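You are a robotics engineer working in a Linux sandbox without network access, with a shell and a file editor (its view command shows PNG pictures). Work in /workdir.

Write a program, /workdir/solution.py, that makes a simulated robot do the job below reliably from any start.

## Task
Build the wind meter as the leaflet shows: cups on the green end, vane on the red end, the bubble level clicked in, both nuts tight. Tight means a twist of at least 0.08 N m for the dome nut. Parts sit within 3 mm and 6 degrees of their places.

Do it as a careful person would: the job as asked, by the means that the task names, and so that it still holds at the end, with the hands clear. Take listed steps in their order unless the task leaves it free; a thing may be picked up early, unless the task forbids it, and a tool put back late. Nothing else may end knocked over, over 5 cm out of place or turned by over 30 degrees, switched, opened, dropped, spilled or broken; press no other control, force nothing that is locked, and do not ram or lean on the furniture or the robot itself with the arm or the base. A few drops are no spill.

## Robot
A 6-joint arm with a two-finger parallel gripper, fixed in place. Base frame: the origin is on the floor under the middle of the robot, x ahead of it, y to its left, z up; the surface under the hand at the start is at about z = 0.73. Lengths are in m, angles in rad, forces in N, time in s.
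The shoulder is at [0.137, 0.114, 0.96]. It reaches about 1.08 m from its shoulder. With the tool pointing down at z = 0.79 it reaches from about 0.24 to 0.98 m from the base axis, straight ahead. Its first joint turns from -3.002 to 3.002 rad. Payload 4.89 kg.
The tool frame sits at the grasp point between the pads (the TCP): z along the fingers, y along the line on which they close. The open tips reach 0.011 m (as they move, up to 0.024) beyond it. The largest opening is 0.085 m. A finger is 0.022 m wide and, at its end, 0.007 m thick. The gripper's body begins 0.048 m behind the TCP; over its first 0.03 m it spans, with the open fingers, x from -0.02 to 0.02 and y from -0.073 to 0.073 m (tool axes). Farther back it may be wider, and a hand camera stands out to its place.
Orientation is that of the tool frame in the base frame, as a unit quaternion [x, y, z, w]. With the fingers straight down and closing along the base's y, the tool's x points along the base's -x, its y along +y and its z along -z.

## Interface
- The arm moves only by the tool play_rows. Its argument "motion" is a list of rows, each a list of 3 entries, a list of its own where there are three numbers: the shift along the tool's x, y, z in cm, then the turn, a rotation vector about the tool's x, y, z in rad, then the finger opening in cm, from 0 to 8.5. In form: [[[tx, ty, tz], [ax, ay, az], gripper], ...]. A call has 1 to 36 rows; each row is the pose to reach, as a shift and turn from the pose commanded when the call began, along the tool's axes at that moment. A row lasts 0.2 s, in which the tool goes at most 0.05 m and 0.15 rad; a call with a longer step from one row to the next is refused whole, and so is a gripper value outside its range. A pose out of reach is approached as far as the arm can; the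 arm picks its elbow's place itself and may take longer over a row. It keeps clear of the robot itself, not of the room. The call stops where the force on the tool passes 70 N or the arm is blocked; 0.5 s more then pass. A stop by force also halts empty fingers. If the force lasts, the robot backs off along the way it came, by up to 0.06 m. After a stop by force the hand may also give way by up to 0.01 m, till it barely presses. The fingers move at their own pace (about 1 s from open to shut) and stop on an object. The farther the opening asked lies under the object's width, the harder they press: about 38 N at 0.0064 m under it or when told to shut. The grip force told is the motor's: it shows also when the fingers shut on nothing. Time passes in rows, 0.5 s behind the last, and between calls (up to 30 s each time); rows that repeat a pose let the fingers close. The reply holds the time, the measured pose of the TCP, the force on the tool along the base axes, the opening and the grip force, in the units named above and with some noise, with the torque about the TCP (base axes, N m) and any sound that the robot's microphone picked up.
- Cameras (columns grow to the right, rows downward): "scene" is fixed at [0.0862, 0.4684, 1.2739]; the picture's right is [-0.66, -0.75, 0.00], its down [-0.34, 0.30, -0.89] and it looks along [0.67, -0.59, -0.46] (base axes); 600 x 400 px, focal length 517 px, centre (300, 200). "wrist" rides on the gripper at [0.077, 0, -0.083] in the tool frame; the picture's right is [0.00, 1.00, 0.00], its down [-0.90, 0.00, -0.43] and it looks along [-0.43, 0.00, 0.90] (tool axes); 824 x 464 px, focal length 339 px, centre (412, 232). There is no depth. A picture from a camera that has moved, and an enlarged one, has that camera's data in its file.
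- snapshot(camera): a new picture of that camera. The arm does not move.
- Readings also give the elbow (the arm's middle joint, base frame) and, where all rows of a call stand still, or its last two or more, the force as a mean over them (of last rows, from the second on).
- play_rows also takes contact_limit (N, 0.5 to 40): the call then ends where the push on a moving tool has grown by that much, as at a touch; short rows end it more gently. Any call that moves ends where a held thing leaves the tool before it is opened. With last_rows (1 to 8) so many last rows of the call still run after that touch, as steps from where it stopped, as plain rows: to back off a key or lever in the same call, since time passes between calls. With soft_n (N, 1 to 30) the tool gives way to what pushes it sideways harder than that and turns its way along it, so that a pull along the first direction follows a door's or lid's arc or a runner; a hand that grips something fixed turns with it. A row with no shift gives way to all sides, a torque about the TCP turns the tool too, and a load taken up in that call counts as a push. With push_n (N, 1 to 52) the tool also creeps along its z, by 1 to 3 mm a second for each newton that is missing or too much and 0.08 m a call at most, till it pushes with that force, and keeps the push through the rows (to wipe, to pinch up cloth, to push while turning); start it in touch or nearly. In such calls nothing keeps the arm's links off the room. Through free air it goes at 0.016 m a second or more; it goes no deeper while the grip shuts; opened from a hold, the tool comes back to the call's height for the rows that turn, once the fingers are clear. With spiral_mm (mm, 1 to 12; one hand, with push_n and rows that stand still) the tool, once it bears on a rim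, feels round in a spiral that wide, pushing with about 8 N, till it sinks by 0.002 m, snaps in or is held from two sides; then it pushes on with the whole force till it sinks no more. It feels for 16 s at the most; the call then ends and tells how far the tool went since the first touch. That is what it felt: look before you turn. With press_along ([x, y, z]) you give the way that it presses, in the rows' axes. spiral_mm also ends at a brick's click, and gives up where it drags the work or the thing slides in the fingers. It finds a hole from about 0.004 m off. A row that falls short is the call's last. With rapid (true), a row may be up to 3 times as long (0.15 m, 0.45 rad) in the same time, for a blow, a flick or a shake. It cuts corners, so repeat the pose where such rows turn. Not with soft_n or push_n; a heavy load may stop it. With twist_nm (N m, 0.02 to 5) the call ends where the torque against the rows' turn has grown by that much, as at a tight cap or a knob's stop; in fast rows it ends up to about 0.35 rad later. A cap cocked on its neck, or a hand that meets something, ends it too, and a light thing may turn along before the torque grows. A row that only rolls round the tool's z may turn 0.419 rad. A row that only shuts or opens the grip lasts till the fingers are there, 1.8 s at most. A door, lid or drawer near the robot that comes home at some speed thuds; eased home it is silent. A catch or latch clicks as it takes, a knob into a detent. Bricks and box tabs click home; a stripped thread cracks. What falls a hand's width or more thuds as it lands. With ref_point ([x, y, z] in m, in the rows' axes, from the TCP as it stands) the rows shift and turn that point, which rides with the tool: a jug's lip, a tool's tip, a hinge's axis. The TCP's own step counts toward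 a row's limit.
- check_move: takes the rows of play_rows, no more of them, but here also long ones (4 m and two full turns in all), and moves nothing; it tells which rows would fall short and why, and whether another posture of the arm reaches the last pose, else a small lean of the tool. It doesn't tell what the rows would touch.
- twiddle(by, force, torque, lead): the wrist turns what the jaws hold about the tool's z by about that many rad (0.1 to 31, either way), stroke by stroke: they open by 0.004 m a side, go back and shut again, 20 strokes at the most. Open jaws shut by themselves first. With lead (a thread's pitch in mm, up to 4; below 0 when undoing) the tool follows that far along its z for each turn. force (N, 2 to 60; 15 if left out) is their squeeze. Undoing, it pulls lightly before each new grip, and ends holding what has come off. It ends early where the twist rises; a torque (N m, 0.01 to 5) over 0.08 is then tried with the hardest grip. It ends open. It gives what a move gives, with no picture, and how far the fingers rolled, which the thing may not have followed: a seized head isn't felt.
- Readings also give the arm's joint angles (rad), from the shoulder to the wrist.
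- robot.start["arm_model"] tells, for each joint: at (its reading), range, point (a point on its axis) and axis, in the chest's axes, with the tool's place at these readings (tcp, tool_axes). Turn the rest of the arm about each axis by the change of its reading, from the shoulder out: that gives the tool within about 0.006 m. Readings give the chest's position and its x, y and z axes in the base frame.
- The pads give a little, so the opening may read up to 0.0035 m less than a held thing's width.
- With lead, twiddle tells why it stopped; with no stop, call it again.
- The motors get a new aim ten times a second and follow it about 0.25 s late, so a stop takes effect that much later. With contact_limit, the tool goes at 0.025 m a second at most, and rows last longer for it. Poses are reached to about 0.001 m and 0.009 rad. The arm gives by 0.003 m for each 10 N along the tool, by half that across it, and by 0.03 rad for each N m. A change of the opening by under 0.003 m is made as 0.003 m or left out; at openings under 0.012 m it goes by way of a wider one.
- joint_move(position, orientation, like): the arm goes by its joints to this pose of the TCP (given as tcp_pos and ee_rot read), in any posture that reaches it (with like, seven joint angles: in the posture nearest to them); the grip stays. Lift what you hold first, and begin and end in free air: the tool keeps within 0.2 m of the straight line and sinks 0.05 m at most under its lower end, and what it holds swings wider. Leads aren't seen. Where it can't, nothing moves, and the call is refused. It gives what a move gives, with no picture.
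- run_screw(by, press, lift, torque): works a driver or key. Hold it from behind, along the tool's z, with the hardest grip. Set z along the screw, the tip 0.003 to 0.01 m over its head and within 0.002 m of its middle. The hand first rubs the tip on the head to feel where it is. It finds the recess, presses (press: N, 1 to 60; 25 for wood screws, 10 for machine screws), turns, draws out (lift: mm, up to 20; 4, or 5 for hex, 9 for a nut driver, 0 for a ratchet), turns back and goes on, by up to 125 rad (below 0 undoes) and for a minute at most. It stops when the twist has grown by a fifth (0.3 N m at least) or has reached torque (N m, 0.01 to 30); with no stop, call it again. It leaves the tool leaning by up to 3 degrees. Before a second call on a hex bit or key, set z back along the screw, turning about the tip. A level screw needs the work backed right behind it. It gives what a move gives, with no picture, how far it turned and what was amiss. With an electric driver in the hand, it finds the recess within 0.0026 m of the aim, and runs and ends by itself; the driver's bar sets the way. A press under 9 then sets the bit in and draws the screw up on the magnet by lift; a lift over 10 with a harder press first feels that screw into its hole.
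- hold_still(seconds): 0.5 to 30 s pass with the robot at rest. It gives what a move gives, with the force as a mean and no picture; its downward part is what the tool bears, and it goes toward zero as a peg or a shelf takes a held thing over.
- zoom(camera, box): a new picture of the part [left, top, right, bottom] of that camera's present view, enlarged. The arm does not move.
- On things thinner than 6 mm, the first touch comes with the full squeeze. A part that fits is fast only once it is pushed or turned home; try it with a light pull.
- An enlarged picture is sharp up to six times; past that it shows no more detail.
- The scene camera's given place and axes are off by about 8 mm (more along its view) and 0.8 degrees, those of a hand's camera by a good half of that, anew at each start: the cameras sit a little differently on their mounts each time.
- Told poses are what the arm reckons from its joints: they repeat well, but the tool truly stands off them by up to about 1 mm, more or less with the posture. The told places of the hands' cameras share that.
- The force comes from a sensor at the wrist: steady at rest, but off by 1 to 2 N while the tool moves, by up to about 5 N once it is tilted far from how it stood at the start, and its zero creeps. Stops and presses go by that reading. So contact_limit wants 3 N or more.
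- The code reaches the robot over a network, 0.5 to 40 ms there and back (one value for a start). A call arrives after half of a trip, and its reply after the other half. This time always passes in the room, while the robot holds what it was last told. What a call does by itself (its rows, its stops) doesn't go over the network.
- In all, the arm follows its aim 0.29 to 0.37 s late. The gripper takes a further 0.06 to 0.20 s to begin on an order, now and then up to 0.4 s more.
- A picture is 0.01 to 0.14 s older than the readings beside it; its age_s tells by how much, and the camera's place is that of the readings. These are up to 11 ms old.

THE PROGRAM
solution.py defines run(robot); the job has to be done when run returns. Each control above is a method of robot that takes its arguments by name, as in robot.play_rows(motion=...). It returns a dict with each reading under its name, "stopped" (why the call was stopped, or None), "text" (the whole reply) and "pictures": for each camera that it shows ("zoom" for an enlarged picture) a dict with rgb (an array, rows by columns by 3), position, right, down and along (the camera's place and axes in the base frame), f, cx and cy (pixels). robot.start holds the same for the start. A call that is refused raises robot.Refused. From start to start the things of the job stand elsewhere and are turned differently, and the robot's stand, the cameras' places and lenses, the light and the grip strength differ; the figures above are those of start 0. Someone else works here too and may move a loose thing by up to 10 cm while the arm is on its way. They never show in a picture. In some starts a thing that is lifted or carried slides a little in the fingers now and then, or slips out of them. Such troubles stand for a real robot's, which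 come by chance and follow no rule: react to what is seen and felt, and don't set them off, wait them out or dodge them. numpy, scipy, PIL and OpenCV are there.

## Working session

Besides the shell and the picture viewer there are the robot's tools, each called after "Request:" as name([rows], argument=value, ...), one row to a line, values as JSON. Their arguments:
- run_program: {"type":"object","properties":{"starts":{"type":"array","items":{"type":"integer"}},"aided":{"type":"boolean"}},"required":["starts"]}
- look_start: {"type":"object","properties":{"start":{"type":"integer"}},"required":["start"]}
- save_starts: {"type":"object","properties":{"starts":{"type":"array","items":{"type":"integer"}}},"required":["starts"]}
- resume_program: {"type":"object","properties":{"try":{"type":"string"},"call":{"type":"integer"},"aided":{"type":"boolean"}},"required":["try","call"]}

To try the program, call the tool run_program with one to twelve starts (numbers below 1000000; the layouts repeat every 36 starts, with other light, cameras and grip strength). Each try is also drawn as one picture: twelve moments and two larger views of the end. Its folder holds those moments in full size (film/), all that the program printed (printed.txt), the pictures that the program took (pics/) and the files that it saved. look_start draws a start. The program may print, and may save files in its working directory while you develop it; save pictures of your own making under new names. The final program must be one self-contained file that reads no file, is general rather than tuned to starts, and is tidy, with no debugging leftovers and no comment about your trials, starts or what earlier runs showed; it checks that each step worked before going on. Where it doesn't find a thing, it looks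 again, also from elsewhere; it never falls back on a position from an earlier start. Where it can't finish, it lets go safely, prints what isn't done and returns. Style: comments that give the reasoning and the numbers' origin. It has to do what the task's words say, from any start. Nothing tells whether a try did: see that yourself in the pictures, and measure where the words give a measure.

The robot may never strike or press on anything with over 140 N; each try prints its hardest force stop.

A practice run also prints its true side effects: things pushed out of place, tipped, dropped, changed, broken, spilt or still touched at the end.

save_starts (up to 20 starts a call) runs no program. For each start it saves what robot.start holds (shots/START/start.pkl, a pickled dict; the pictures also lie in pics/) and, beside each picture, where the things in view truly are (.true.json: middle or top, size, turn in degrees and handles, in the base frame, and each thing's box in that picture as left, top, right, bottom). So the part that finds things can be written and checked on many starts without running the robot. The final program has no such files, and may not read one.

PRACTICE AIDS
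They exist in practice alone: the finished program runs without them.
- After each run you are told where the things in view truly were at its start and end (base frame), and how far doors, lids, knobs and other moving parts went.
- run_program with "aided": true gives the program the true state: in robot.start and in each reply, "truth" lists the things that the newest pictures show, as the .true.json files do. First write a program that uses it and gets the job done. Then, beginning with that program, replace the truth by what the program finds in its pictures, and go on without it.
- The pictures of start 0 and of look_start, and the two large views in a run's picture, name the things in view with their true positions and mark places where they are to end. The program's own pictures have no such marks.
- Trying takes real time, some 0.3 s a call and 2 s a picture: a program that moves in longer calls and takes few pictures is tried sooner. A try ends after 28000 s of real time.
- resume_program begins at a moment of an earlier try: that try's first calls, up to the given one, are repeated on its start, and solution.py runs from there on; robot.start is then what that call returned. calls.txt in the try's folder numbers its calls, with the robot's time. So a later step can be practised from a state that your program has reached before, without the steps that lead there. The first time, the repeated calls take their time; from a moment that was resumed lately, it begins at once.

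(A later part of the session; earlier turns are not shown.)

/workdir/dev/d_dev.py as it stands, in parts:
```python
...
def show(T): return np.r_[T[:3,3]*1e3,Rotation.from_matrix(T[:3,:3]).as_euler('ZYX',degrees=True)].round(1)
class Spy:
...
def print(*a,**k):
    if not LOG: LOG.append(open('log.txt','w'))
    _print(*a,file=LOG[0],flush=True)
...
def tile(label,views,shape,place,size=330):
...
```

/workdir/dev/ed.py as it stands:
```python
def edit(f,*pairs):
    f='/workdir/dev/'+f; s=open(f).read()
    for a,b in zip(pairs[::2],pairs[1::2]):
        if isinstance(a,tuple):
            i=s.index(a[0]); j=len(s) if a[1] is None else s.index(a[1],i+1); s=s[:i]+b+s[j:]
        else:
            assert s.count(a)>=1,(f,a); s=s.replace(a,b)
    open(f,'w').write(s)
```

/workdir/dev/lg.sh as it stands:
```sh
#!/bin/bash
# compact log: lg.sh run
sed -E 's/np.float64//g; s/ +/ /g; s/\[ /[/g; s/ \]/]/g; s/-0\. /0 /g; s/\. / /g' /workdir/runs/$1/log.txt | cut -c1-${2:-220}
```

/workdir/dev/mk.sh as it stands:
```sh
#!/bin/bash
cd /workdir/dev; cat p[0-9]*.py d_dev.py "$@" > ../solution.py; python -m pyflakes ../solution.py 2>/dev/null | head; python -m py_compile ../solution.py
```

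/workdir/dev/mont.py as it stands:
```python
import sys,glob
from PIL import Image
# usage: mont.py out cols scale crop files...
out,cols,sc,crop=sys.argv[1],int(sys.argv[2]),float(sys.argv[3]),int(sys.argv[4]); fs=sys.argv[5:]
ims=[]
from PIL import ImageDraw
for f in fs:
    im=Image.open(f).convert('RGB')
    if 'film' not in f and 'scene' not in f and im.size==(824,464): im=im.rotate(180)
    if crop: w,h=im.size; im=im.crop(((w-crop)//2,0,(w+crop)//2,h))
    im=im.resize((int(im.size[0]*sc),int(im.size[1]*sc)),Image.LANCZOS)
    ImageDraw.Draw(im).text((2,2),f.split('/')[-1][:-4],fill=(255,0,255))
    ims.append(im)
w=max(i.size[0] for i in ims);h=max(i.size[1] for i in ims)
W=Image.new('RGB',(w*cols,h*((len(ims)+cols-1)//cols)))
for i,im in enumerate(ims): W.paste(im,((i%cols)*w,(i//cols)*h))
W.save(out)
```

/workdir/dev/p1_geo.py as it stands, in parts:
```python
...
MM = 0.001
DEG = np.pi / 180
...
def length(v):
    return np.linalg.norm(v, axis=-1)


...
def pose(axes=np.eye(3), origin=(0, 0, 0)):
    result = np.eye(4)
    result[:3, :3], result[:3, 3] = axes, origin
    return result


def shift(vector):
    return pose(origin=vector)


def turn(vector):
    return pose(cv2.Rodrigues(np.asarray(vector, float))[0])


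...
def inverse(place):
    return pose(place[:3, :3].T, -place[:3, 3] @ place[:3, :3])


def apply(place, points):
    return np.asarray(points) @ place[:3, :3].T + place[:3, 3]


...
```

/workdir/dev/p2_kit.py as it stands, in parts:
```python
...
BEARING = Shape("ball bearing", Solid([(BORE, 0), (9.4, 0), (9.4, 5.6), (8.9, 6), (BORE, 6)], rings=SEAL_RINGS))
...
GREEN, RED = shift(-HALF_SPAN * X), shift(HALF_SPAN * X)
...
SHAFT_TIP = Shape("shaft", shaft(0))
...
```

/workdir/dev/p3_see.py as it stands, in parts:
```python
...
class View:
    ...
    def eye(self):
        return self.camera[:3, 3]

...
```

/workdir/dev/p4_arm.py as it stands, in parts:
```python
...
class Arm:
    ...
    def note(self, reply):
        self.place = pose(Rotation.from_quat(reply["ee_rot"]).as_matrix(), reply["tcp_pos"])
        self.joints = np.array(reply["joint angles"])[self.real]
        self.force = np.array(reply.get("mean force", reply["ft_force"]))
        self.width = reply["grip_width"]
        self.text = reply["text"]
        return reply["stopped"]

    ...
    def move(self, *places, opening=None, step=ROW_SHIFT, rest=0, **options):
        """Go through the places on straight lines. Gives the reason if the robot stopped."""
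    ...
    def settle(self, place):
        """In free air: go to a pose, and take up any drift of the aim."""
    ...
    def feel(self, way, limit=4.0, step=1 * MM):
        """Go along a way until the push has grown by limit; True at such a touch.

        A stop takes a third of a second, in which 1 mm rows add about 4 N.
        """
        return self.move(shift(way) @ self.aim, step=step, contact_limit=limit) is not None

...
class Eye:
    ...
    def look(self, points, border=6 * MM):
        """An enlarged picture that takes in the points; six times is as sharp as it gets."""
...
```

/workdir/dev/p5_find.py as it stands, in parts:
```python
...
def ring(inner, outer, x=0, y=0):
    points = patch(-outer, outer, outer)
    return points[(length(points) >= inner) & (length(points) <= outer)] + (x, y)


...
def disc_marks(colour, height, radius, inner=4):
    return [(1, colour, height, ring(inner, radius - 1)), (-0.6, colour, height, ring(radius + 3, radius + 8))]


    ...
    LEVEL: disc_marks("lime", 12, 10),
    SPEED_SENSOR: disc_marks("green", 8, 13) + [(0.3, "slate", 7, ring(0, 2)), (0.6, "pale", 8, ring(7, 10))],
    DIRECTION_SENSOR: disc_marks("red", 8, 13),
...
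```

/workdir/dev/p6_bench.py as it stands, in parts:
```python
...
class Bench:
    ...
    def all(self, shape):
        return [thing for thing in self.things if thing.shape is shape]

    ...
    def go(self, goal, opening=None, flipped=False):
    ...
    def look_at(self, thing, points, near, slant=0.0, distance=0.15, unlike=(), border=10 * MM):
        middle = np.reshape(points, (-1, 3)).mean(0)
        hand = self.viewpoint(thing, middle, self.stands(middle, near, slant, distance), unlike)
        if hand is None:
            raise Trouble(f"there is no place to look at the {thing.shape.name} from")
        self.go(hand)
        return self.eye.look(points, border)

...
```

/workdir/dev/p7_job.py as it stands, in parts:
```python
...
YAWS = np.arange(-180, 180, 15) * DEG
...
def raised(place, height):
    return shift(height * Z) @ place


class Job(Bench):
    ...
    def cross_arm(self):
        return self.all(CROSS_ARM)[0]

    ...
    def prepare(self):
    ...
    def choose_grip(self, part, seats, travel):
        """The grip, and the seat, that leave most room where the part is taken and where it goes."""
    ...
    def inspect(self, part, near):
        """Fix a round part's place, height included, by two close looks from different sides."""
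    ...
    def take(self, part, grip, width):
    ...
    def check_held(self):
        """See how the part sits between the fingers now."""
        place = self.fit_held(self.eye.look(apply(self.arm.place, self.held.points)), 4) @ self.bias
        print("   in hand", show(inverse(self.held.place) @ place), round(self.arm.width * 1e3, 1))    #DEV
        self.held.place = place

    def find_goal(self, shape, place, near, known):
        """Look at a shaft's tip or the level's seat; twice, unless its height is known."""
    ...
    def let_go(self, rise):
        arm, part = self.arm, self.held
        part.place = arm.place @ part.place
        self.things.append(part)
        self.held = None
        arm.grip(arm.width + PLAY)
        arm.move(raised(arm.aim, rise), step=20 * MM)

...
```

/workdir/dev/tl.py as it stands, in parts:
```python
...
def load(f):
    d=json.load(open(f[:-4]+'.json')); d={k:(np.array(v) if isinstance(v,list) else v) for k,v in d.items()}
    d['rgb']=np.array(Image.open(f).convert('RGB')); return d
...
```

```bash
cd /workdir; cat dev/tl.py; ls shots/0 shots/0/pics; python - <<'E'
import json
d=json.load(open('/workdir/shots/0/pics/000_scene.true.json'))
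print(json.dumps(d)[:5000])
E
```

```text
import glob,json,pickle,time,sys,os
from PIL import Image
for f in sorted(glob.glob("/workdir/dev/p[1-8]*.py")): exec(compile(open(f).read(),f,'exec'))
np.set_printoptions(precision=4, suppress=True, linewidth=200)
def load(f):
    d=json.load(open(f[:-4]+'.json')); d={k:(np.array(v) if isinstance(v,list) else v) for k,v in d.items()}
    d['rgb']=np.array(Image.open(f).convert('RGB')); return d
COR0=shift(np.array([-2.9213,-0.7908,-0.7435])*MM)@turn(np.array([-13.6588,3.9999,10.2507])*MM)
def zooms(run): return sorted(glob.glob(f'/workdir/runs/{run}/pics/*zoom.png'))
def draw(v,items,crop=True,size=400,gamma=.7):
    im=(255*(v.rgb/255.)**gamma).astype(np.uint8).copy(); allp=[]
    for sh,T in items:
        uv=v.project(apply(T,v.outline(sh,T,900)[0])); allp.append(uv)
    uv=np.concatenate(allp)
    if len(uv)==0: return np.zeros((size,size,3),np.uint8)
    lo,hi=uv.min(0),uv.max(0); c=(lo+hi)/2; h=(hi-lo).max()/2*1.12+5; k=size/2/h
    M=np.array([[-k,0,size/2+k*c[0]],[0,-k,size/2+k*c[1]]]); im=cv2.warpAffine(im,M,(size,size),flags=cv2.INTER_CUBIC)
    for p in uv@M[:,:2].T+M[:,2]:
        x,y=np.round(p).astype(int)
        if 0<=x<size-1 and 0<=y<size-1: im[y:y+1+(size>380),x:x+1+(size>380)]=(255,0,255)
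    return im
def sheet(rows,f='/workdir/pics/m.png'):
    R=[np.hstack([np.pad(i,((0,max(j.shape[0] for j in r)-i.shape[0]),(0,4),(0,0))) for i in r]) for r in rows]
    Image.fromarray(np.vstack([np.pad(r,((0,4),(0,max(j.shape[1] for j in R)-r.shape[1]),(0,0))) for r in R])).save(f)
def grid(tiles,n,f='/workdir/pics/m.png'): sheet([tiles[i:i+n] for i in range(0,len(tiles),n)],f)
def show(T): return np.r_[T[:3,3]*1e3,Rotation.from_matrix(T[:3,:3]).as_euler('ZYX',degrees=True)].round(2)
def sharp(vs,sh,T,sig=.2*MM):
    s=[]
    for v in vs:
        P,W=v.outline(sh,T,700)
        if len(P)<8: continue
        px=v.pixel_size(T[:3,3]); _,_,off,st=v.steps_across(apply(T,P),W@T[:3,:3].T,8)
        s.append((st**2/(st**2+FAINT**2)*np.exp(-.5*(off/max(.8,sig/px))**2)).max(1).mean())
    return np.mean(s)
def tune(make,dims,sets,sl,steps=(.5,.25,.12)):
    dims=dict(dims); Ts=[T for vs,T in sets]
    def ev(d,refit):
        sh=make(**d); tot=0; out=[]
        for (vs,_),T in zip(sets,Ts):
            if refit: T,_=fit(vs,sh,T,sl,reach=.6*MM)
            out.append(T); tot+=sharp(vs,sh,T)
        return tot/len(sets),out
    for st in steps:
        best,Ts=ev(dims,True)
        for k in dims:
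            for sg in (1,-1):
                while True:
                    d=dict(dims);d[k]+=sg*st; s,t=ev(d,REFIT)
                    if s>best+1e-4: best,dims,Ts=s,d,t
                    else: break
    print(make(**dims).name,round(best,3),{k:round(v,2) for k,v in dims.items()},[show(T) for T in Ts][:2]); return dims,Ts
REFIT=True
at=lambda x,y,z=.738,a=0: shift([x,y,z])@turn(a*DEG*Z)
class R_: pass
def start_of(s): return pickle.load(open(f'/workdir/shots/{s}/start.pkl','rb'))
def truth(s):
    out={}
    for c in ('scene','wrist'):
        for t in json.load(open(f'/workdir/shots/{s}/pics/000_{c}.true.json'))['things']: out[(t['name'],tuple(t['centre']))]=t
    return list(out.values())
def mount_of(s):
    st=start_of(s); return inverse(pose(Rotation.from_quat(st['ee_rot']).as_matrix(),st['tcp_pos']))@told_camera(st['pictures']['wrist'])
def view_of(f,s,cor=SAME,op=.085): d=load(f); return View(d,cor,told_camera(d)@inverse(mount_of(s%36 if not os.path.exists(f'/workdir/shots/{s}') else s)),op)
def overview(s): return [view_of(f,s) for f in zooms(f'007_start{s}')[:6]]
SS=(1,3,4,5,6,7,8,9,12,16)
SH={v.name:v for v in list(globals().values()) if isinstance(v,Shape)}
def over(v,items,scale=1):
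    im=v.rgb.copy()
    for sh,T in items:
        for x,y in v.project(apply(T,v.outline(sh,T,900)[0])).round().astype(int):
            if 0<=x<im.shape[1] and 0<=y<im.shape[0]: im[y,x]=(255,0,255)
    return cv2.resize(im[::-1,::-1],None,fx=scale,fy=scale,interpolation=cv2.INTER_AREA)
def cor_of(run,s):
    """recompute the calibration of a run from its pictures"""
    import re
    l=[x for x in open(f'/workdir/runs/{run}/log.txt') if x.strip().startswith('calibration [')][0]
    a=np.array(re.findall(r'-?\d+\.?\d*',l),float)
    return shift(a[:3]*MM)@pose(Rotation.from_euler('ZYX',a[3:6],degrees=True).as_matrix())
def raised(place,h): return shift(h*Z)@place
shots/0:
pics
start.pkl

shots/0/pics:
000_scene.json
000_scene.png
000_scene.true.json
000_wrist.json
000_wrist.png
000_wrist.true.json
{"time_s": 0.0, "things": [{"name": "cross arm on its foot", "centre": [0.768, -0.125, 0.806], "size": [0.269, 0.1, 0.136], "yaw": -90.0, "tilt": 0, "foot_top_z": [0.738, 0.874], "box": [243, 158, 351, 239]}, {"name": "speed sensor", "centre": [0.67, 0.191, 0.742], "size": [0.027, 0.027, 0.009], "yaw": 94.0, "tilt": 0, "foot_top_z": [0.738, 0.747], "box": [178, 309, 196, 325]}, {"name": "tall housing", "centre": [0.61, 0.115, 0.763], "size": [0.038, 0.038, 0.05], "yaw": 170.0, "tilt": 0, "foot_top_z": [0.738, 0.788], "box": [238, 286, 263, 326]}, {"name": "ball bearing", "centre": [0.653, 0.055, 0.752], "size": [0.019, 0.018, 0.006], "yaw": -90.0, "tilt": 0, "foot_top_z": [0.749, 0.755], "box": [258, 277, 270, 287]}, {"name": "cup hub", "centre": [0.861, -0.017, 0.749], "size": [0.042, 0.042, 0.022], "yaw": 176.0, "tilt": 0, "foot_top_z": [0.738, 0.76], "box": [219, 213, 240, 231]}, {"name": "wind cup", "centre": [0.839, 0.267, 0.744], "size": [0.08, 0.021, 0.04], "yaw": 168.0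, "tilt": 90, "foot_top_z": [0.725, 0.763], "box": [82, 269, 108, 296]}, {"name": "wind cup", "centre": [0.8, 0.126, 0.764], "size": [0.08, 0.021, 0.04], "yaw": 90.0, "tilt": 5, "foot_top_z": [0.743, 0.786], "box": [161, 244, 203, 270]}, {"name": "wind cup", "centre": [0.738, 0.126, 0.764], "size": [0.08, 0.021, 0.04], "yaw": 90.0, "tilt": 5, "foot_top_z": [0.743, 0.786], "box": [179, 259, 223, 287]}, {"name": "direction sensor", "centre": [0.911, -0.152, 0.742], "size": [0.027, 0.027, 0.009], "yaw": 79.0, "tilt": 0, "foot_top_z": [0.738, 0.747], "box": [261, 190, 273, 199]}, {"name": "short housing", "centre": [0.603, -0.113, 0.752], "size": [0.038, 0.038, 0.028], "yaw": -30.0, "tilt": 0, "foot_top_z": [0.738, 0.766], "box": [345, 246, 367, 270]}, {"name": "ball bearing", "centre": [0.653, -0.305, 0.752], "size": [0.019, 0.018, 0.006], "yaw": -90.0, "tilt": 0, "foot_top_z": [0.749, 0.755], "box": [398, 209, 408, 215]}, {"name": "vane hub", "centre": [0.672, -0.397, 0.749], "size": [0.042, 0.042, 0.022], "yaw": -54.0, "tilt": 0, "foot_top_z": [0.738, 0.76], "box": [413, 190, 433, 205]}, {"name": "vane tail", "centre": [0.756, -0.39, 0.783], "size": [0.108, 0.011, 0.066], "yaw": -90.0, "tilt": 0, "foot_top_z": [0.75, 0.816], "box": [374, 152, 409, 187]}, {"name": "vane pointer", "centre": [0.831, -0.367, 0.761], "size": [0.062, 0.014, 0.022], "yaw": -90.0, "tilt": 0, "foot_top_z": [0.75, 0.772], "box": [351, 166, 370, 176]}, {"name": "dome nut", "centre": [0.598, 0.217, 0.747], "size": [0.024, 0.023, 0.018], "yaw": 125.0, "tilt": 0, "foot_top_z": [0.738, 0.756], "box": [187, 341, 206, 359]}, {"name": "dome nut", "centre": [0.579, -0.266, 0.747], "size": [0.024, 0.023, 0.018], "yaw": 99.0, "tilt": 0, "foot_top_z": [0.738, 0.756], "box": [413, 230, 427, 242]}]}
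```

```bash
cd /workdir; python dev/mont.py pics/m.png 5 1 0 runs/012_start8/t02[2-9]_*.jpg runs/012_start8/t03[01]_*.jpg; ls start0 start0/pics; ls pics | head -50
```

```text
start0:
pics

start0/pics:
000_scene.json
000_scene.png
000_wrist.json
000_wrist.png
leaf.png
m.png
```

View /workdir/pics/m.png

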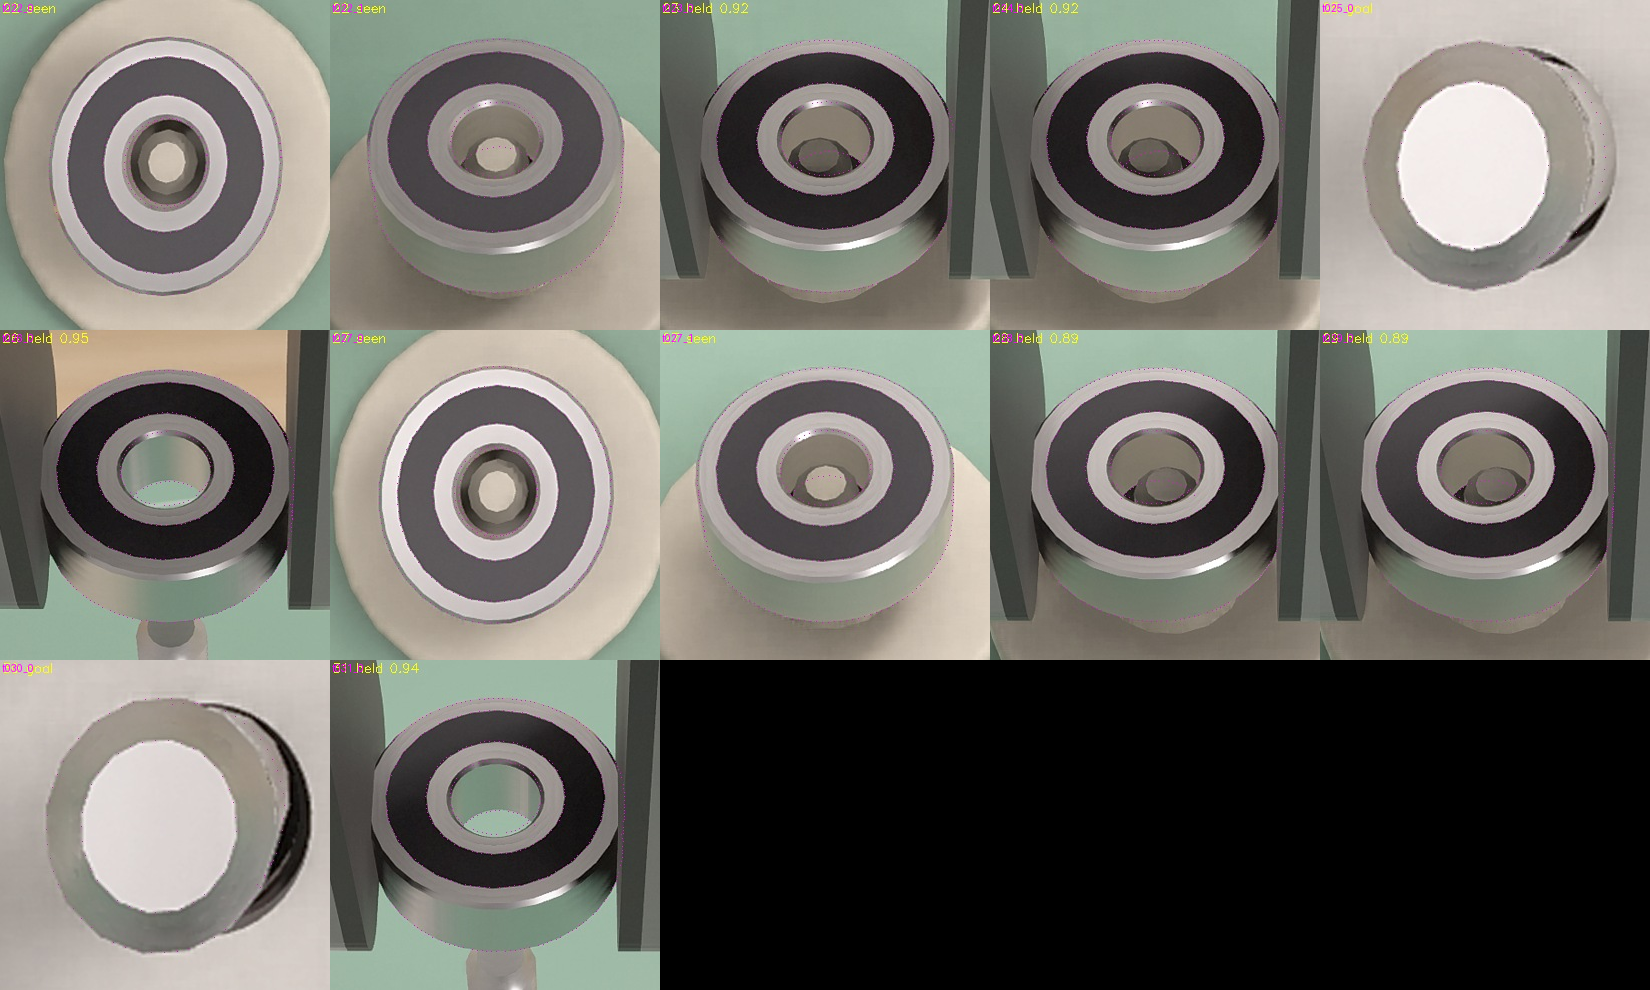

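```bash
cd /workdir/dev; cat t9.py t12.py; python - <<'E'
from ed import edit
edit('p5_find.py','''disc_marks("green", 8, 13) + [(0.3, "slate", 7, ring(0, 2)), (0.6, "pale", 8, ring(7, 10))]''','''disc_marks("green", 8, 13)''')
E
time python t12.py 2>&1 | tail -20
```

```text
exec(open('/workdir/dev/tl.py').read())
NM={CROSS_ARM:'cross arm on its foot'}
PARTS=[LEVEL,SPEED_SENSOR,DIRECTION_SENSOR,TALL_HOUSING,SHORT_HOUSING,BEARING,BEARING,CUP_HUB,VANE_HUB,CUP,CUP,CUP,TAIL,POINTER,NUT,NUT]
for s in [int(a) for a in sys.argv[1:]]:
    t0=time.time(); vs=overview(s); mat=find_mat(vs); mc=np.median(np.concatenate([v.rgb[greenish(v.rgb)] for v in vs]),0)
    plan=Plan(vs,mat,MAT_HALF+.11,mc)
    T=plan.search(MARKS[CROSS_ARM],1,ALL_ROUND)[0][1]; S=[[],[],[]]
    for v in vs:
        if v.shows(apply(T,CROSS_ARM.skin)).mean()>.35:
            P,met=locate([v],CROSS_ARM,T,20*MM,4*DEG); P,met=locate([v],CROSS_ARM,P,4*MM,2*DEG)
            for k,p in enumerate(apply(P,[(-.115,0,.05),(0,0,.05),(.115,0,.05)])):
                if met>.35 and v.shows(p): S[k].append((v,p))
    cor,res=calibrate([x for x in S if x],.5*MM); print('==',s,[len(x) for x in S],show(cor),round(res*1e3,2))
    for v in vs: v.camera=v.told@cor
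    mat=find_mat(vs); plan=Plan(vs,mat,MAT_HALF+.11,mc)
    known=take_stock(plan,[CROSS_ARM,CUP_RACK,VANE_RACK,LEAFLET],[]); cl=take_stock.claims
    known+=take_stock(plan,PARTS,known); cl+=take_stock.claims
    pickle.dump((cor,mat,[(t.shape.name,t.place) for t in known]),open(f'/tmp/k{s}.pkl','wb'))
    for sh in list(MARKS)+[CUP]:
        tr=[t for t in truth(s) if t['name']==NM.get(sh,sh.name)]; out=[]
        for th in [t for t in known if t.shape is sh]:
            d=min([length(th.middle[:2]-t['centre'][:2]) for t in tr]+[9]); out.append(f'{th.score:.2f}'+('' if d<.015 or not tr else '!!!'))
        o=[sc for sc,th in cl if th.shape is sh and th not in known]
        print(f'{sh.name[:7]}:',*out,f'({max(o+[0]):.2f})',end='|')
    print(len(known),round(time.time()-t0))
exec(open('/workdir/dev/tl.py').read())
t=[]
for s,y in ((0,-.125),(16,-.075)):
    run=f'011_start{s}'; cor=cor_of(run,s); vs=[view_of(f,s,cor,.02) for f in zooms(run)]
    for v,T in zip(vs[17:21],[at(.768,y+.115,.8733)]*2+[at(.768,y-.115,.8513)]*2):
        T,m=locate([v],SHAFT_TIP,T,3*MM); print(show(T)[:3],round(m,2),end=' '); T,m=locate([v],SHAFT_TIP,T,1*MM); print(show(T)[:3],round(m,2),'ray',unit(T[:3,3]-v.eye).round(2),show(v.hand)[3:]); t.append(draw(v,[(SHAFT_TIP,T)],size=400))
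s=0;run='011_start0';cor=cor_of(run,s); vs=[view_of(f,s,cor) for f in zooms(run)[:6]]
mc=np.median(np.concatenate([v.rgb[greenish(v.rgb)] for v in vs]),0); plan=Plan(vs,find_mat(vs),MAT_HALF+.11,mc)
print([(round(float(a),2),show(T)[:2]) for a,T in plan.search(MARKS[SPEED_SENSOR],4)]); print([(round(a,2),show(T.place)[:2]) for a,T in proposals(plan,SPEED_SENSOR,1,[])])
for v in vs:
    T=at(.67,.191)
    if v.shows(T[:3,3]): t.append(draw(v,[(SPEED_SENSOR,T)],gamma=1)); u=v.project(apply(T,along_circle(.009,.0085,.003)[0])).astype(int); l=np.log(np.median(v.rgb[u[:,1],u[:,0]],0)*MAT_COLOUR/mc+10); print(l[0]-l[1],l[2]-l[1],l[1])
grid(t,4)
[767.78 -10.02 873.3 ] 0.68 [767.78 -10.02 873.29] 0.68 ray [-0.23  0.45 -0.86] [119.99 -29.69 179.91]
[767.57  -9.87 873.31] 0.85 [767.57  -9.87 873.33] 0.85 ray [ 0.01  0.02 -1.  ] [ 164.91    0.22 -179.97]
[ 767.53 -240.    851.29] 0.85 [ 767.54 -240.01  851.27] 0.85 ray [ 0.56 -0.12 -0.82] [ 164.97   15.24 -179.91]
[ 767.8  -240.08  851.31] 0.92 [ 767.8  -240.08  851.31] 0.92 ray [ 0.02  0.02 -1.  ] [164.86   0.1  179.84]
[767.8   40.11 873.3 ] 0.65 [767.8   40.11 873.29] 0.65 ray [-0.22  0.4  -0.89] [ 120.35  -30.08 -179.87]
[767.92  40.46 873.31] 0.72 [767.92  40.47 873.32] 0.72 ray [ 0.07 -0.01 -1.  ] [ 164.94    0.03 -179.9 ]
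[ 767.83 -189.42  851.29] 0.79 [ 767.84 -189.42  851.27] 0.8 ray [ 0.56 -0.15 -0.81] [ 164.82   14.87 -179.85]
[ 767.82 -189.64  851.31] 0.78 [ 767.82 -189.64  851.31] 0.78 ray [ 0.07 -0.01 -1.  ] [164.82   0.37 179.89]
[(0.5, array([ 935.49, -627.34])), (0.44, array([669.61, 190.7 ])), (0.28, array([777.58,   6.68])), (0.27, array([777.58, -31.32]))]
[(np.float64(0.22), array([ 941.9 , -624.66])), (np.float64(0.38), array([669.69, 190.44])), (np.float64(0.08), array([770.84,   4.21])), (np.float64(0.06), array([771.21, -24.77]))]
-0.4037274882096229 -0.3465225724747141 5.1002474527859425
real	0m4.016s
user	0m3.764s
sys	0m0.330s
```

```bash
cd /workdir/dev; cat >> d_dev.py <<'E'
class _P(pickle.Pickler):
    def persistent_id(s,o):
        if isinstance(o,Shape): return o.name
        if isinstance(o,Spy): return '#robot'
class _U(pickle.Unpickler):
    def persistent_load(s,k): return s.robot if k=='#robot' else {v.name:v for v in list(globals().values()) if isinstance(v,Shape)}[k]
def _mk(name,d):
    o=object.__new__(globals()[name]); return o
def save_state(job):
    """pickles the job without reference to its classes"""
    seen={}
    def enc(o):
        if isinstance(o,Shape): return ('#shape',o.name)
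        if isinstance(o,Spy): return ('#robot',)
        if type(o).__name__ in globals() and type(o) is globals()[type(o).__name__] and hasattr(o,'__dict__'):
            if id(o) in seen: return ('#ref',id(o))
            seen[id(o)]=1; return ('#obj',id(o),type(o).__name__,{k:enc(v) for k,v in o.__dict__.items() if not callable(v) or isinstance(v,Spy)})
        if isinstance(o,list): return [enc(v) for v in o]
        if isinstance(o,tuple): return ('#tuple',[enc(v) for v in o])
        if isinstance(o,dict): return ('#dict',[(enc(k),enc(v)) for k,v in o.items()])
        return o
    pickle.dump(enc(job),open('state_%d.pkl'%job.arm.robot.n,'wb'))
def load_state(f,spy):
    seen={}; shapes={v.name:v for v in list(globals().values()) if isinstance(v,Shape)}
    def dec(o):
        if isinstance(o,list): return [dec(v) for v in o]
        if isinstance(o,tuple):
            if o[0]=='#shape': return shapes[o[1]]
            if o[0]=='#robot': return spy
            if o[0]=='#ref': return seen[o[1]]
            if o[0]=='#tuple': return tuple(dec(v) for v in o[1])
            if o[0]=='#dict': return {dec(k):dec(v) for k,v in o[1]}
            x=seen[o[1]]=object.__new__(globals()[o[2]])
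            for k,v in o[3].items(): setattr(x,k,dec(v))
            return x
        return o
    spy.n=int(re.findall(r'state_(\d+)',f)[0]); return dec(pickle.load(open(f,'rb')))
E
python - <<'E'
s=open('/workdir/dev/d_dev.py').read()
i=s.index('class _P(');j=s.index('def save_state')
open('/workdir/dev/d_dev.py','w').write(s[:i]+s[j:])
E
cat > e3.py <<'E'

def run(robot):
    spy=Spy(robot); job=Job(spy); arm=job.arm
    job.prepare()
    base=job.cross_arm.place@GREEN; top=.1356; height=.098
    part=min(job.all(BEARING),key=lambda t:length(t.middle-base[:3,3]))
    grip,seat=job.choose_grip(part,[raised(base,height)@turn(a*Z) for a in YAWS],top-height)
    job.inspect(part,raised(part.place@grip,.04)); job.take(part,grip,18.8*MM)
    goal=job.find_goal(SHAFT_TIP,raised(base,top),raised(seat@grip,.06),False)
    entry=pose(seat[:3,:3],goal[:3,3])
    job.go(raised(entry,15*MM)@inverse(part.place)); job.check_held()
    arm.settle(raised(entry,3*MM)@inverse(part.place))
    job.entry=entry; save_state(job); print('saved',spy.n)
    def state(w,pic=False):
        arm.move(rest=2); print('  ',w,show(inverse(entry)@arm.place@part.place),arm.force)
        if pic:
            v=job.eye.look(apply(arm.place,part.points),10*MM); tile(w,[v],BEARING,arm.place@part.place,460)
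    state('over',True)
    for dx,dy in ((0,0),(1,0),(-1,0),(0,1),(0,-1),(2,0),(0,2)):
        arm.move(entry@shift([dx*MM,dy*MM,2*MM])@inverse(part.place)); state('at %d %d'%(dx,dy))
        t=arm.feel(-7*MM*Z,3,.5*MM); state('   touch %s'%t,dx==dy==0)
        arm.move(raised(arm.aim,-1*MM)); state('   more')
        arm.move(raised(arm.aim,6*MM),step=2*MM)
    arm.move(entry@shift([1*MM,0,1*MM])@inverse(part.place)); state('before spiral')
    r=spy.play_rows(motion=[[[0,0,0],[0,0,0],100*arm.opening]]*10,push_n=7,spiral_mm=2); arm.note(r); arm.aim=arm.place.copy(); print(r['text'])
    state('spiral',True)
    for k in range(4):
        t=arm.feel(-5*MM*Z,5,1*MM); state('down %s'%t)
    state('end',True)
    job.let_go(40*MM)
    job.look_at(job.cross_arm,apply(base,[(0,0,.05),(0,0,.14)]),arm.aim,60*DEG,.15)
E
./mk.sh e3.py
```

```text
(no output)
```

Request:
run_program(starts=[0,8])

```text
start 0: the program ran to its end; ended at 245 s after 119 calls; force stops 0; side effects: none; picture: runs/013_start0/film.png
truly, at the start (base frame, m): cross arm on its foot middle [0.768, -0.125, 0.806], turned -90.0 degrees; speed sensor middle [0.67, 0.191, 0.742], turned 94.0 degrees; tall housing middle [0.61, 0.115, 0.763], turned 170.0 degrees; ball bearing middle [0.653, 0.055, 0.752], turned -90.0 degrees; cup hub middle [0.861, -0.017, 0.749], turned 176.0 degrees; wind cup middle [0.839, 0.267, 0.744], turned 168.0 degrees; wind cup middle [0.8, 0.126, 0.764], turned 90.0 degrees; wind cup middle [0.738, 0.126, 0.764], turned 90.0 degrees; direction sensor middle [0.911, -0.152, 0.742], turned 79.0 degrees; short housing middle [0.603, -0.113, 0.752], turned -30.0 degrees; ball bearing middle [0.653, -0.305, 0.752], turned -90.0 degrees; vane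 hub middle [0.672, -0.397, 0.749], turned -54.0 degrees; vane tail middle [0.756, -0.39, 0.783], turned -90.0 degrees; vane pointer middle [0.831, -0.367, 0.761], turned -90.0 degrees; dome nut middle [0.598, 0.217, 0.747], turned 125.0 degrees; dome nut middle [0.579, -0.266, 0.747], turned 99.0 degrees
truly, at the end (base frame, m): cross arm on its foot middle [0.762, -0.122, 0.806], turned -94.0 degrees; speed sensor middle [0.67, 0.191, 0.742], turned 94.0 degrees; tall housing middle [0.61, 0.115, 0.763], turned 170.0 degrees; ball bearing middle [0.771, -0.007, 0.874], turned -88.0 degrees; cup hub middle [0.861, -0.017, 0.749], turned 176.0 degrees; wind cup middle [0.839, 0.267, 0.744], turned 168.0 degrees; wind cup middle [0.8, 0.126, 0.764], turned 90.0 degrees; wind cup middle [0.738, 0.126, 0.764], turned 90.0 degrees; direction sensor middle [0.911, -0.152, 0.742], turned 79.0 degrees; short housing middle [0.603, -0.113, 0.752], turned -30.0 degrees; ball bearing middle [0.653, -0.305, 0.752], turned -90.0 degrees; vane hub middle [0.672, -0.397, 0.749], turned -54.0 degrees; vane tail middle [0.756, -0.39, 0.783], turned -90.0 degrees; vane pointer middle [0.831, -0.367, 0.761], turned -90.0 degrees; dome nut middle [0.598, 0.217, 0.747], turned 125.0 degrees; dome nut middle [0.579, -0.266, 0.747], turned 99.0 degrees

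start 8: the program ran to its end; ended at 238 s after 118 calls; force stops 0; side effects: none; picture: runs/013_start8/film.png
truly, at the start (base frame, m): cross arm on its foot middle [0.835, -0.056, 0.806], turned -99.0 degrees; speed sensor middle [0.967, -0.015, 0.742], turned 33.0 degrees; tall housing middle [0.671, 0.004, 0.763], turned 28.0 degrees; ball bearing middle [0.703, 0.105, 0.752], turned -90.0 degrees; cup hub middle [0.646, 0.219, 0.749], turned -26.0 degrees; wind cup middle [0.874, 0.279, 0.744], turned -40.0 degrees; wind cup middle [0.85, 0.176, 0.764], turned 90.0 degrees; wind cup middle [0.76, 0.15, 0.752], turned 100.0 degrees; direction sensor middle [0.689, -0.099, 0.742], turned -100.0 degrees; short housing middle [0.956, -0.348, 0.752], turned 55.0 degrees; ball bearing middle [0.703, -0.255, 0.752], turned -90.0 degrees; vane hub middle [0.64, -0.174, 0.749], turned -133.0 degrees; vane tail middle [0.806, -0.34, 0.783], turned -90.0 degrees; vane pointer middle [0.881, -0.317, 0.761], turned -90.0 degrees; dome nut middle [0.685, 0.157, 0.747], turned -120.0 degrees; dome nut middle [0.642, -0.065, 0.747], turned 158.0 degrees
truly, at the end (base frame, m): cross arm on its foot middle [0.83, -0.053, 0.806], turned -101.0 degrees; speed sensor middle [0.967, -0.015, 0.742], turned 33.0 degrees; tall housing middle [0.671, 0.004, 0.763], turned 28.0 degrees; ball bearing middle [0.853, 0.06, 0.875], turned -99.0 degrees; cup hub middle [0.646, 0.219, 0.749], turned -26.0 degrees; wind cup middle [0.874, 0.279, 0.744], turned -40.0 degrees; wind cup middle [0.85, 0.176, 0.764], turned 90.0 degrees; wind cup middle [0.76, 0.15, 0.752], turned 100.0 degrees; direction sensor middle [0.689, -0.099, 0.742], turned -100.0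 degrees; short housing middle [0.956, -0.348, 0.752], turned 55.0 degrees; ball bearing middle [0.703, -0.255, 0.752], turned -90.0 degrees; vane hub middle [0.64, -0.174, 0.749], turned -133.0 degrees; vane tail middle [0.806, -0.34, 0.783], turned -90.0 degrees; vane pointer middle [0.881, -0.317, 0.761], turned -90.0 degrees; dome nut middle [0.685, 0.157, 0.747], turned -120.0 degrees; dome nut middle [0.642, -0.065, 0.747], turned 158.0 degrees
```

```bash
cd /workdir; for s in 0 8; do dev/lg.sh 013_start$s 260 | sed -n '/saved/,$p' | grep -v 'CONTACT$'; done
```

```text
saved 48
 over [0.3 -0.2 3.3 0 0 -0.2] [0.37 -0.18 0.02]
 tile 6 over
 at 0 0 [0.5 0.1 2.3 0 0 -0.2] [0.48 0 0.09]
 touch True [0.7 -0.1 -0.6 0 0 -0.2] [0.42 0.05 0.49]
 tile 7 touch True
 more [0.7 -0.1 -0.7 0 0 -0.2] [0.19 0.23 2.84]
 at 1 0 [1 -0.9 2.1 0 0 -0.2] [0.14 -0.04 -0.25]
 touch True [1.6 0.2 -0.2 0 0.1 -0.] [0.47 -0.39 0.41]
 more [1.7 0.1 -0.2 0 0 -0.2] [0.47 -0.33 2.74]
 at -1 0 [-0.4 0.1 2.2 0 0.1 -0.] [0.86 0.07 -0.17]
 touch True [0 -0.3 -0.5 0 0 -0.2] [0.86 -0.05 -0.02]
 more [0 -0.3 -0.6 0 0 -0.2] [0.64 0.15 2.37]
 at 0 1 [0.5 0.5 2 0 0 -0.2] [0.53 -0.22 -0.23]
 touch True [0.7 0.4 -0.7 0 0 -0.2] [0.75 -0.24 -0.14]
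 more [0.7 0.4 -0.7 0 0 -0.2] [0.55 -0.02 2.22]
 at 0 -1 [0.3 -1.1 1.8 0 0 -0.2] [0.55 -0.3 -0.35]
 touch True [0.3 -0.8 -0.8 0 0 -0.2] [0.41 -0.01 -0.19]
 more [0.3 -0.8 -0.8 0 0 -0.2] [0.18 0.05 2.12]
 at 2 0 [2.2 0.2 1.7 0 0 -0.2] [0.01 -0.5 0.03]
 touch True [1.9 0.2 -0.1 0 0.1 -0.] [-0.08 -0.29 0.22]
 more [2 0.1 -0.1 0 0 -0.2] [-0.11 -0.15 2.53]
 at 0 2 [0.2 1.6 1.7 0 0 -0.2] [0.44 -0.07 -0.23]
 touch True [0.2 1.8 0 0 0 -0.2] [0.22 -0.14 -0.1]
 more [0.2 1.8 -0.1 0 0 -0.2] [0.16 0.04 2.2]
 before spiral [1 -0.3 0.8 0 0 -0.2] [0.4 -0.21 -0.53]
 [103 play_rows] the tool went since the first touch: [0.002, 0.0024, -0.0022]
clock: 224.6
tcp_pos: [0.7705, -0.0074, 0.8946]
ee_rot: [0.136, 0.991, 0.0, 0.002]
ft_force: [0.1, 0.2, 7.5]
mean force: [0.4, 1.4, 6.56]
ft_torque: [-0.02, 0.15, 0.0]
grip_width: 0.0179
grasp_force: 30.8
joint angles: [-0.201, 0.613, 0.0, 1.412, 2.028, 1.571, 0.073]
elbow: [0.301, -0.0421, 1.3081]
joints allow a turn about the tool's z of: [2.967, -2.967]
the tool went since the first touch: [0.002, 0.0024, -0.0022]
chest position: [-0.0001, -0.0001, 0.96]
chest axes: [[1.0, 0.0, 0.0002], [0.0, 1.0, 0.0], [-0.0002, 0.0, 1.0]]
 spiral [3.1 2.1 -2.7 -0.7 -0.4 0.] [0.05 0.19 7.46]
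 tile 8 spiral
 down True [3.2 1.7 -2.5 -0.3 -0.2 -0.2] [1.64 -1.84 1.56]
 down True [2.9 1.9 -2.5 -0.3 -0.2 -0.2] [2.42 -1.75 -0.12]
 down True [2.7 2 -2.5 -0.3 -0.1 -0.2] [1.31 -0.89 -0.26]
 down True [2.6 2 -2.5 -0.3 -0.1 -0.2] [1.15 -0.3 -0.41]
 end [2.6 2 -2.5 -0.3 -0.1 -0.2] [0.99 -0.19 -0.53]
 tile 9 end
saved 47
 over [-0.5 0.3 3.1 0 -0.2 0.1] [0.62 -0.09 -0.44]
 tile 6 over
 at 0 0 [-0.3 0.3 2.1 0 -0.2 0.1] [0.74 -0.16 -0.37]
 touch True [-0.3 0.4 0 0 -0.2 0.1] [0.82 -0.49 0.49]
 tile 7 touch True
 more [-0.3 0.4 0 0 -0.2 0.1] [0.71 -0.35 2.83]
 at 1 0 [1 0.1 1.6 0 -0.2 0.1] [0.4 0.17 -0.31]
 touch True [1.2 0 0.6 0 -0.2 0.1] [0.61 0.16 0.18]
 more [1.2 0 0.6 0 -0.1 0.1] [0.62 0.1 2.61]
 at -1 0 [-1.2 0.6 2.1 0 -0.2 0.1] [0.04 -0.53 0.56]
 touch True [-1 0.5 -0.2 0 -0.2 0.1] [0.26 -0.72 0.88]
 more [-1 0.5 -0.2 0 -0.2 0.1] [0.17 -0.56 3.11]
 at 0 1 [0.3 1.2 1.9 0 -0.2 0.1] [0.45 0.03 0.18]
 touch True [0.3 1.1 0.7 0 -0.2 0.1] [0.32 0.34 0.49]
 more [0.4 1.2 0.6 0 -0.2 0.1] [0.47 0.72 2.85]
 at 0 -1 [-0.1 -0.7 1.9 0.1 -0.2 0.1] [-0.04 0.51 0.22]
 touch True [-0.3 -0.8 -0.2 0 -0.2 0.1] [0.32 0.3 1.02]
 more [-0.3 -0.8 -0.3 0 -0.2 0.1] [0.18 0.39 3.3]
 at 2 0 [1.8 0.3 2.1 0 -0.2 0.1] [0.34 -0.41 -0.2]
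 touch True [1.9 0.5 0.6 0 -0.2 0.1] [0.59 0.02 0.26]
 more [2 0.5 0.5 0 -0.3 0.1] [0.61 0.19 2.54]
 at 0 2 [0.2 2 2 0 -0.2 0.1] [-0.26 0.17 -0.24]
 touch True [0.2 1.8 0.5 0 -0.2 0.1] [-0.06 0.26 -0.17]
 more [0.2 1.8 0.4 0 -0.2 0.1] [-0.1 0.37 2.09]
 before spiral [1.2 0.2 1.1 0 -0.2 0.1] [0.49 0.47 -0.25]
 [102 play_rows] the tool went since the first touch: [-0.0002, 0.0015, -0.0018]
clock: 217.4
tcp_pos: [0.8557, 0.0604, 0.8969]
ee_rot: [0.089, 0.996, 0.001, 0.005]
ft_force: [6.1, 3.0, 7.3]
mean force: [0.35, 1.08, 7.08]
ft_torque: [0.0, -0.02, 0.01]
grip_width: 0.0188
grasp_force: 25.1
joint angles: [-0.094, 0.813, 0.0, 1.052, 1.878, 1.567, 0.084]
elbow: [0.3681, -0.022, 1.2521]
joints allow a turn about the tool's z of: [2.967, -3.142]
the tool went since the first touch: [-0.0002, 0.0015, -0.0018]
chest position: [-0.0001, 0.0001, 0.96]
chest axes: [[1.0, 0.0, 0.0001], [0.0, 1.0, -0.0001], [-0.0001, 0.0001, 1.0]]
 spiral [0.5 1.8 -1.4 -1.3 -0.4 0.4] [5.64 3.03 7.22]
 tile 8 spiral
 down True [-1.1 1.6 -1.5 -0.2 0.2 0.3] [2.38 3.87 0.22]
 down True [-1.2 1.5 -1.6 -0.2 0.1 0.4] [2.11 3.35 0.64]
 down True [-1.2 1.5 -1.6 -0.2 0.1 0.5] [2.36 3.54 0.84]
 down True [-1.3 1.4 -1.6 -0.2 0.1 0.4] [2.38 3.45 0.68]
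 end [-1.4 1.4 -1.6 -0.2 0.1 0.4] [2.21 3.41 0.65]
 tile 9 end
```

```bash
cd /workdir; python dev/mont.py pics/m.png 4 1 0 runs/013_start0/t00[6-9]_*.jpg runs/013_start8/t00[6-9]_*.jpg; ls runs/013_start0/pics | tail -4; python dev/mont.py pics/m2.png 2 1 0 $(ls runs/013_start0/pics/*zoom.png | tail -1) $(ls runs/013_start8/pics/*zoom.png | tail -1)
```

```text
135_zoom.json
135_zoom.png
139_zoom.json
139_zoom.png
```

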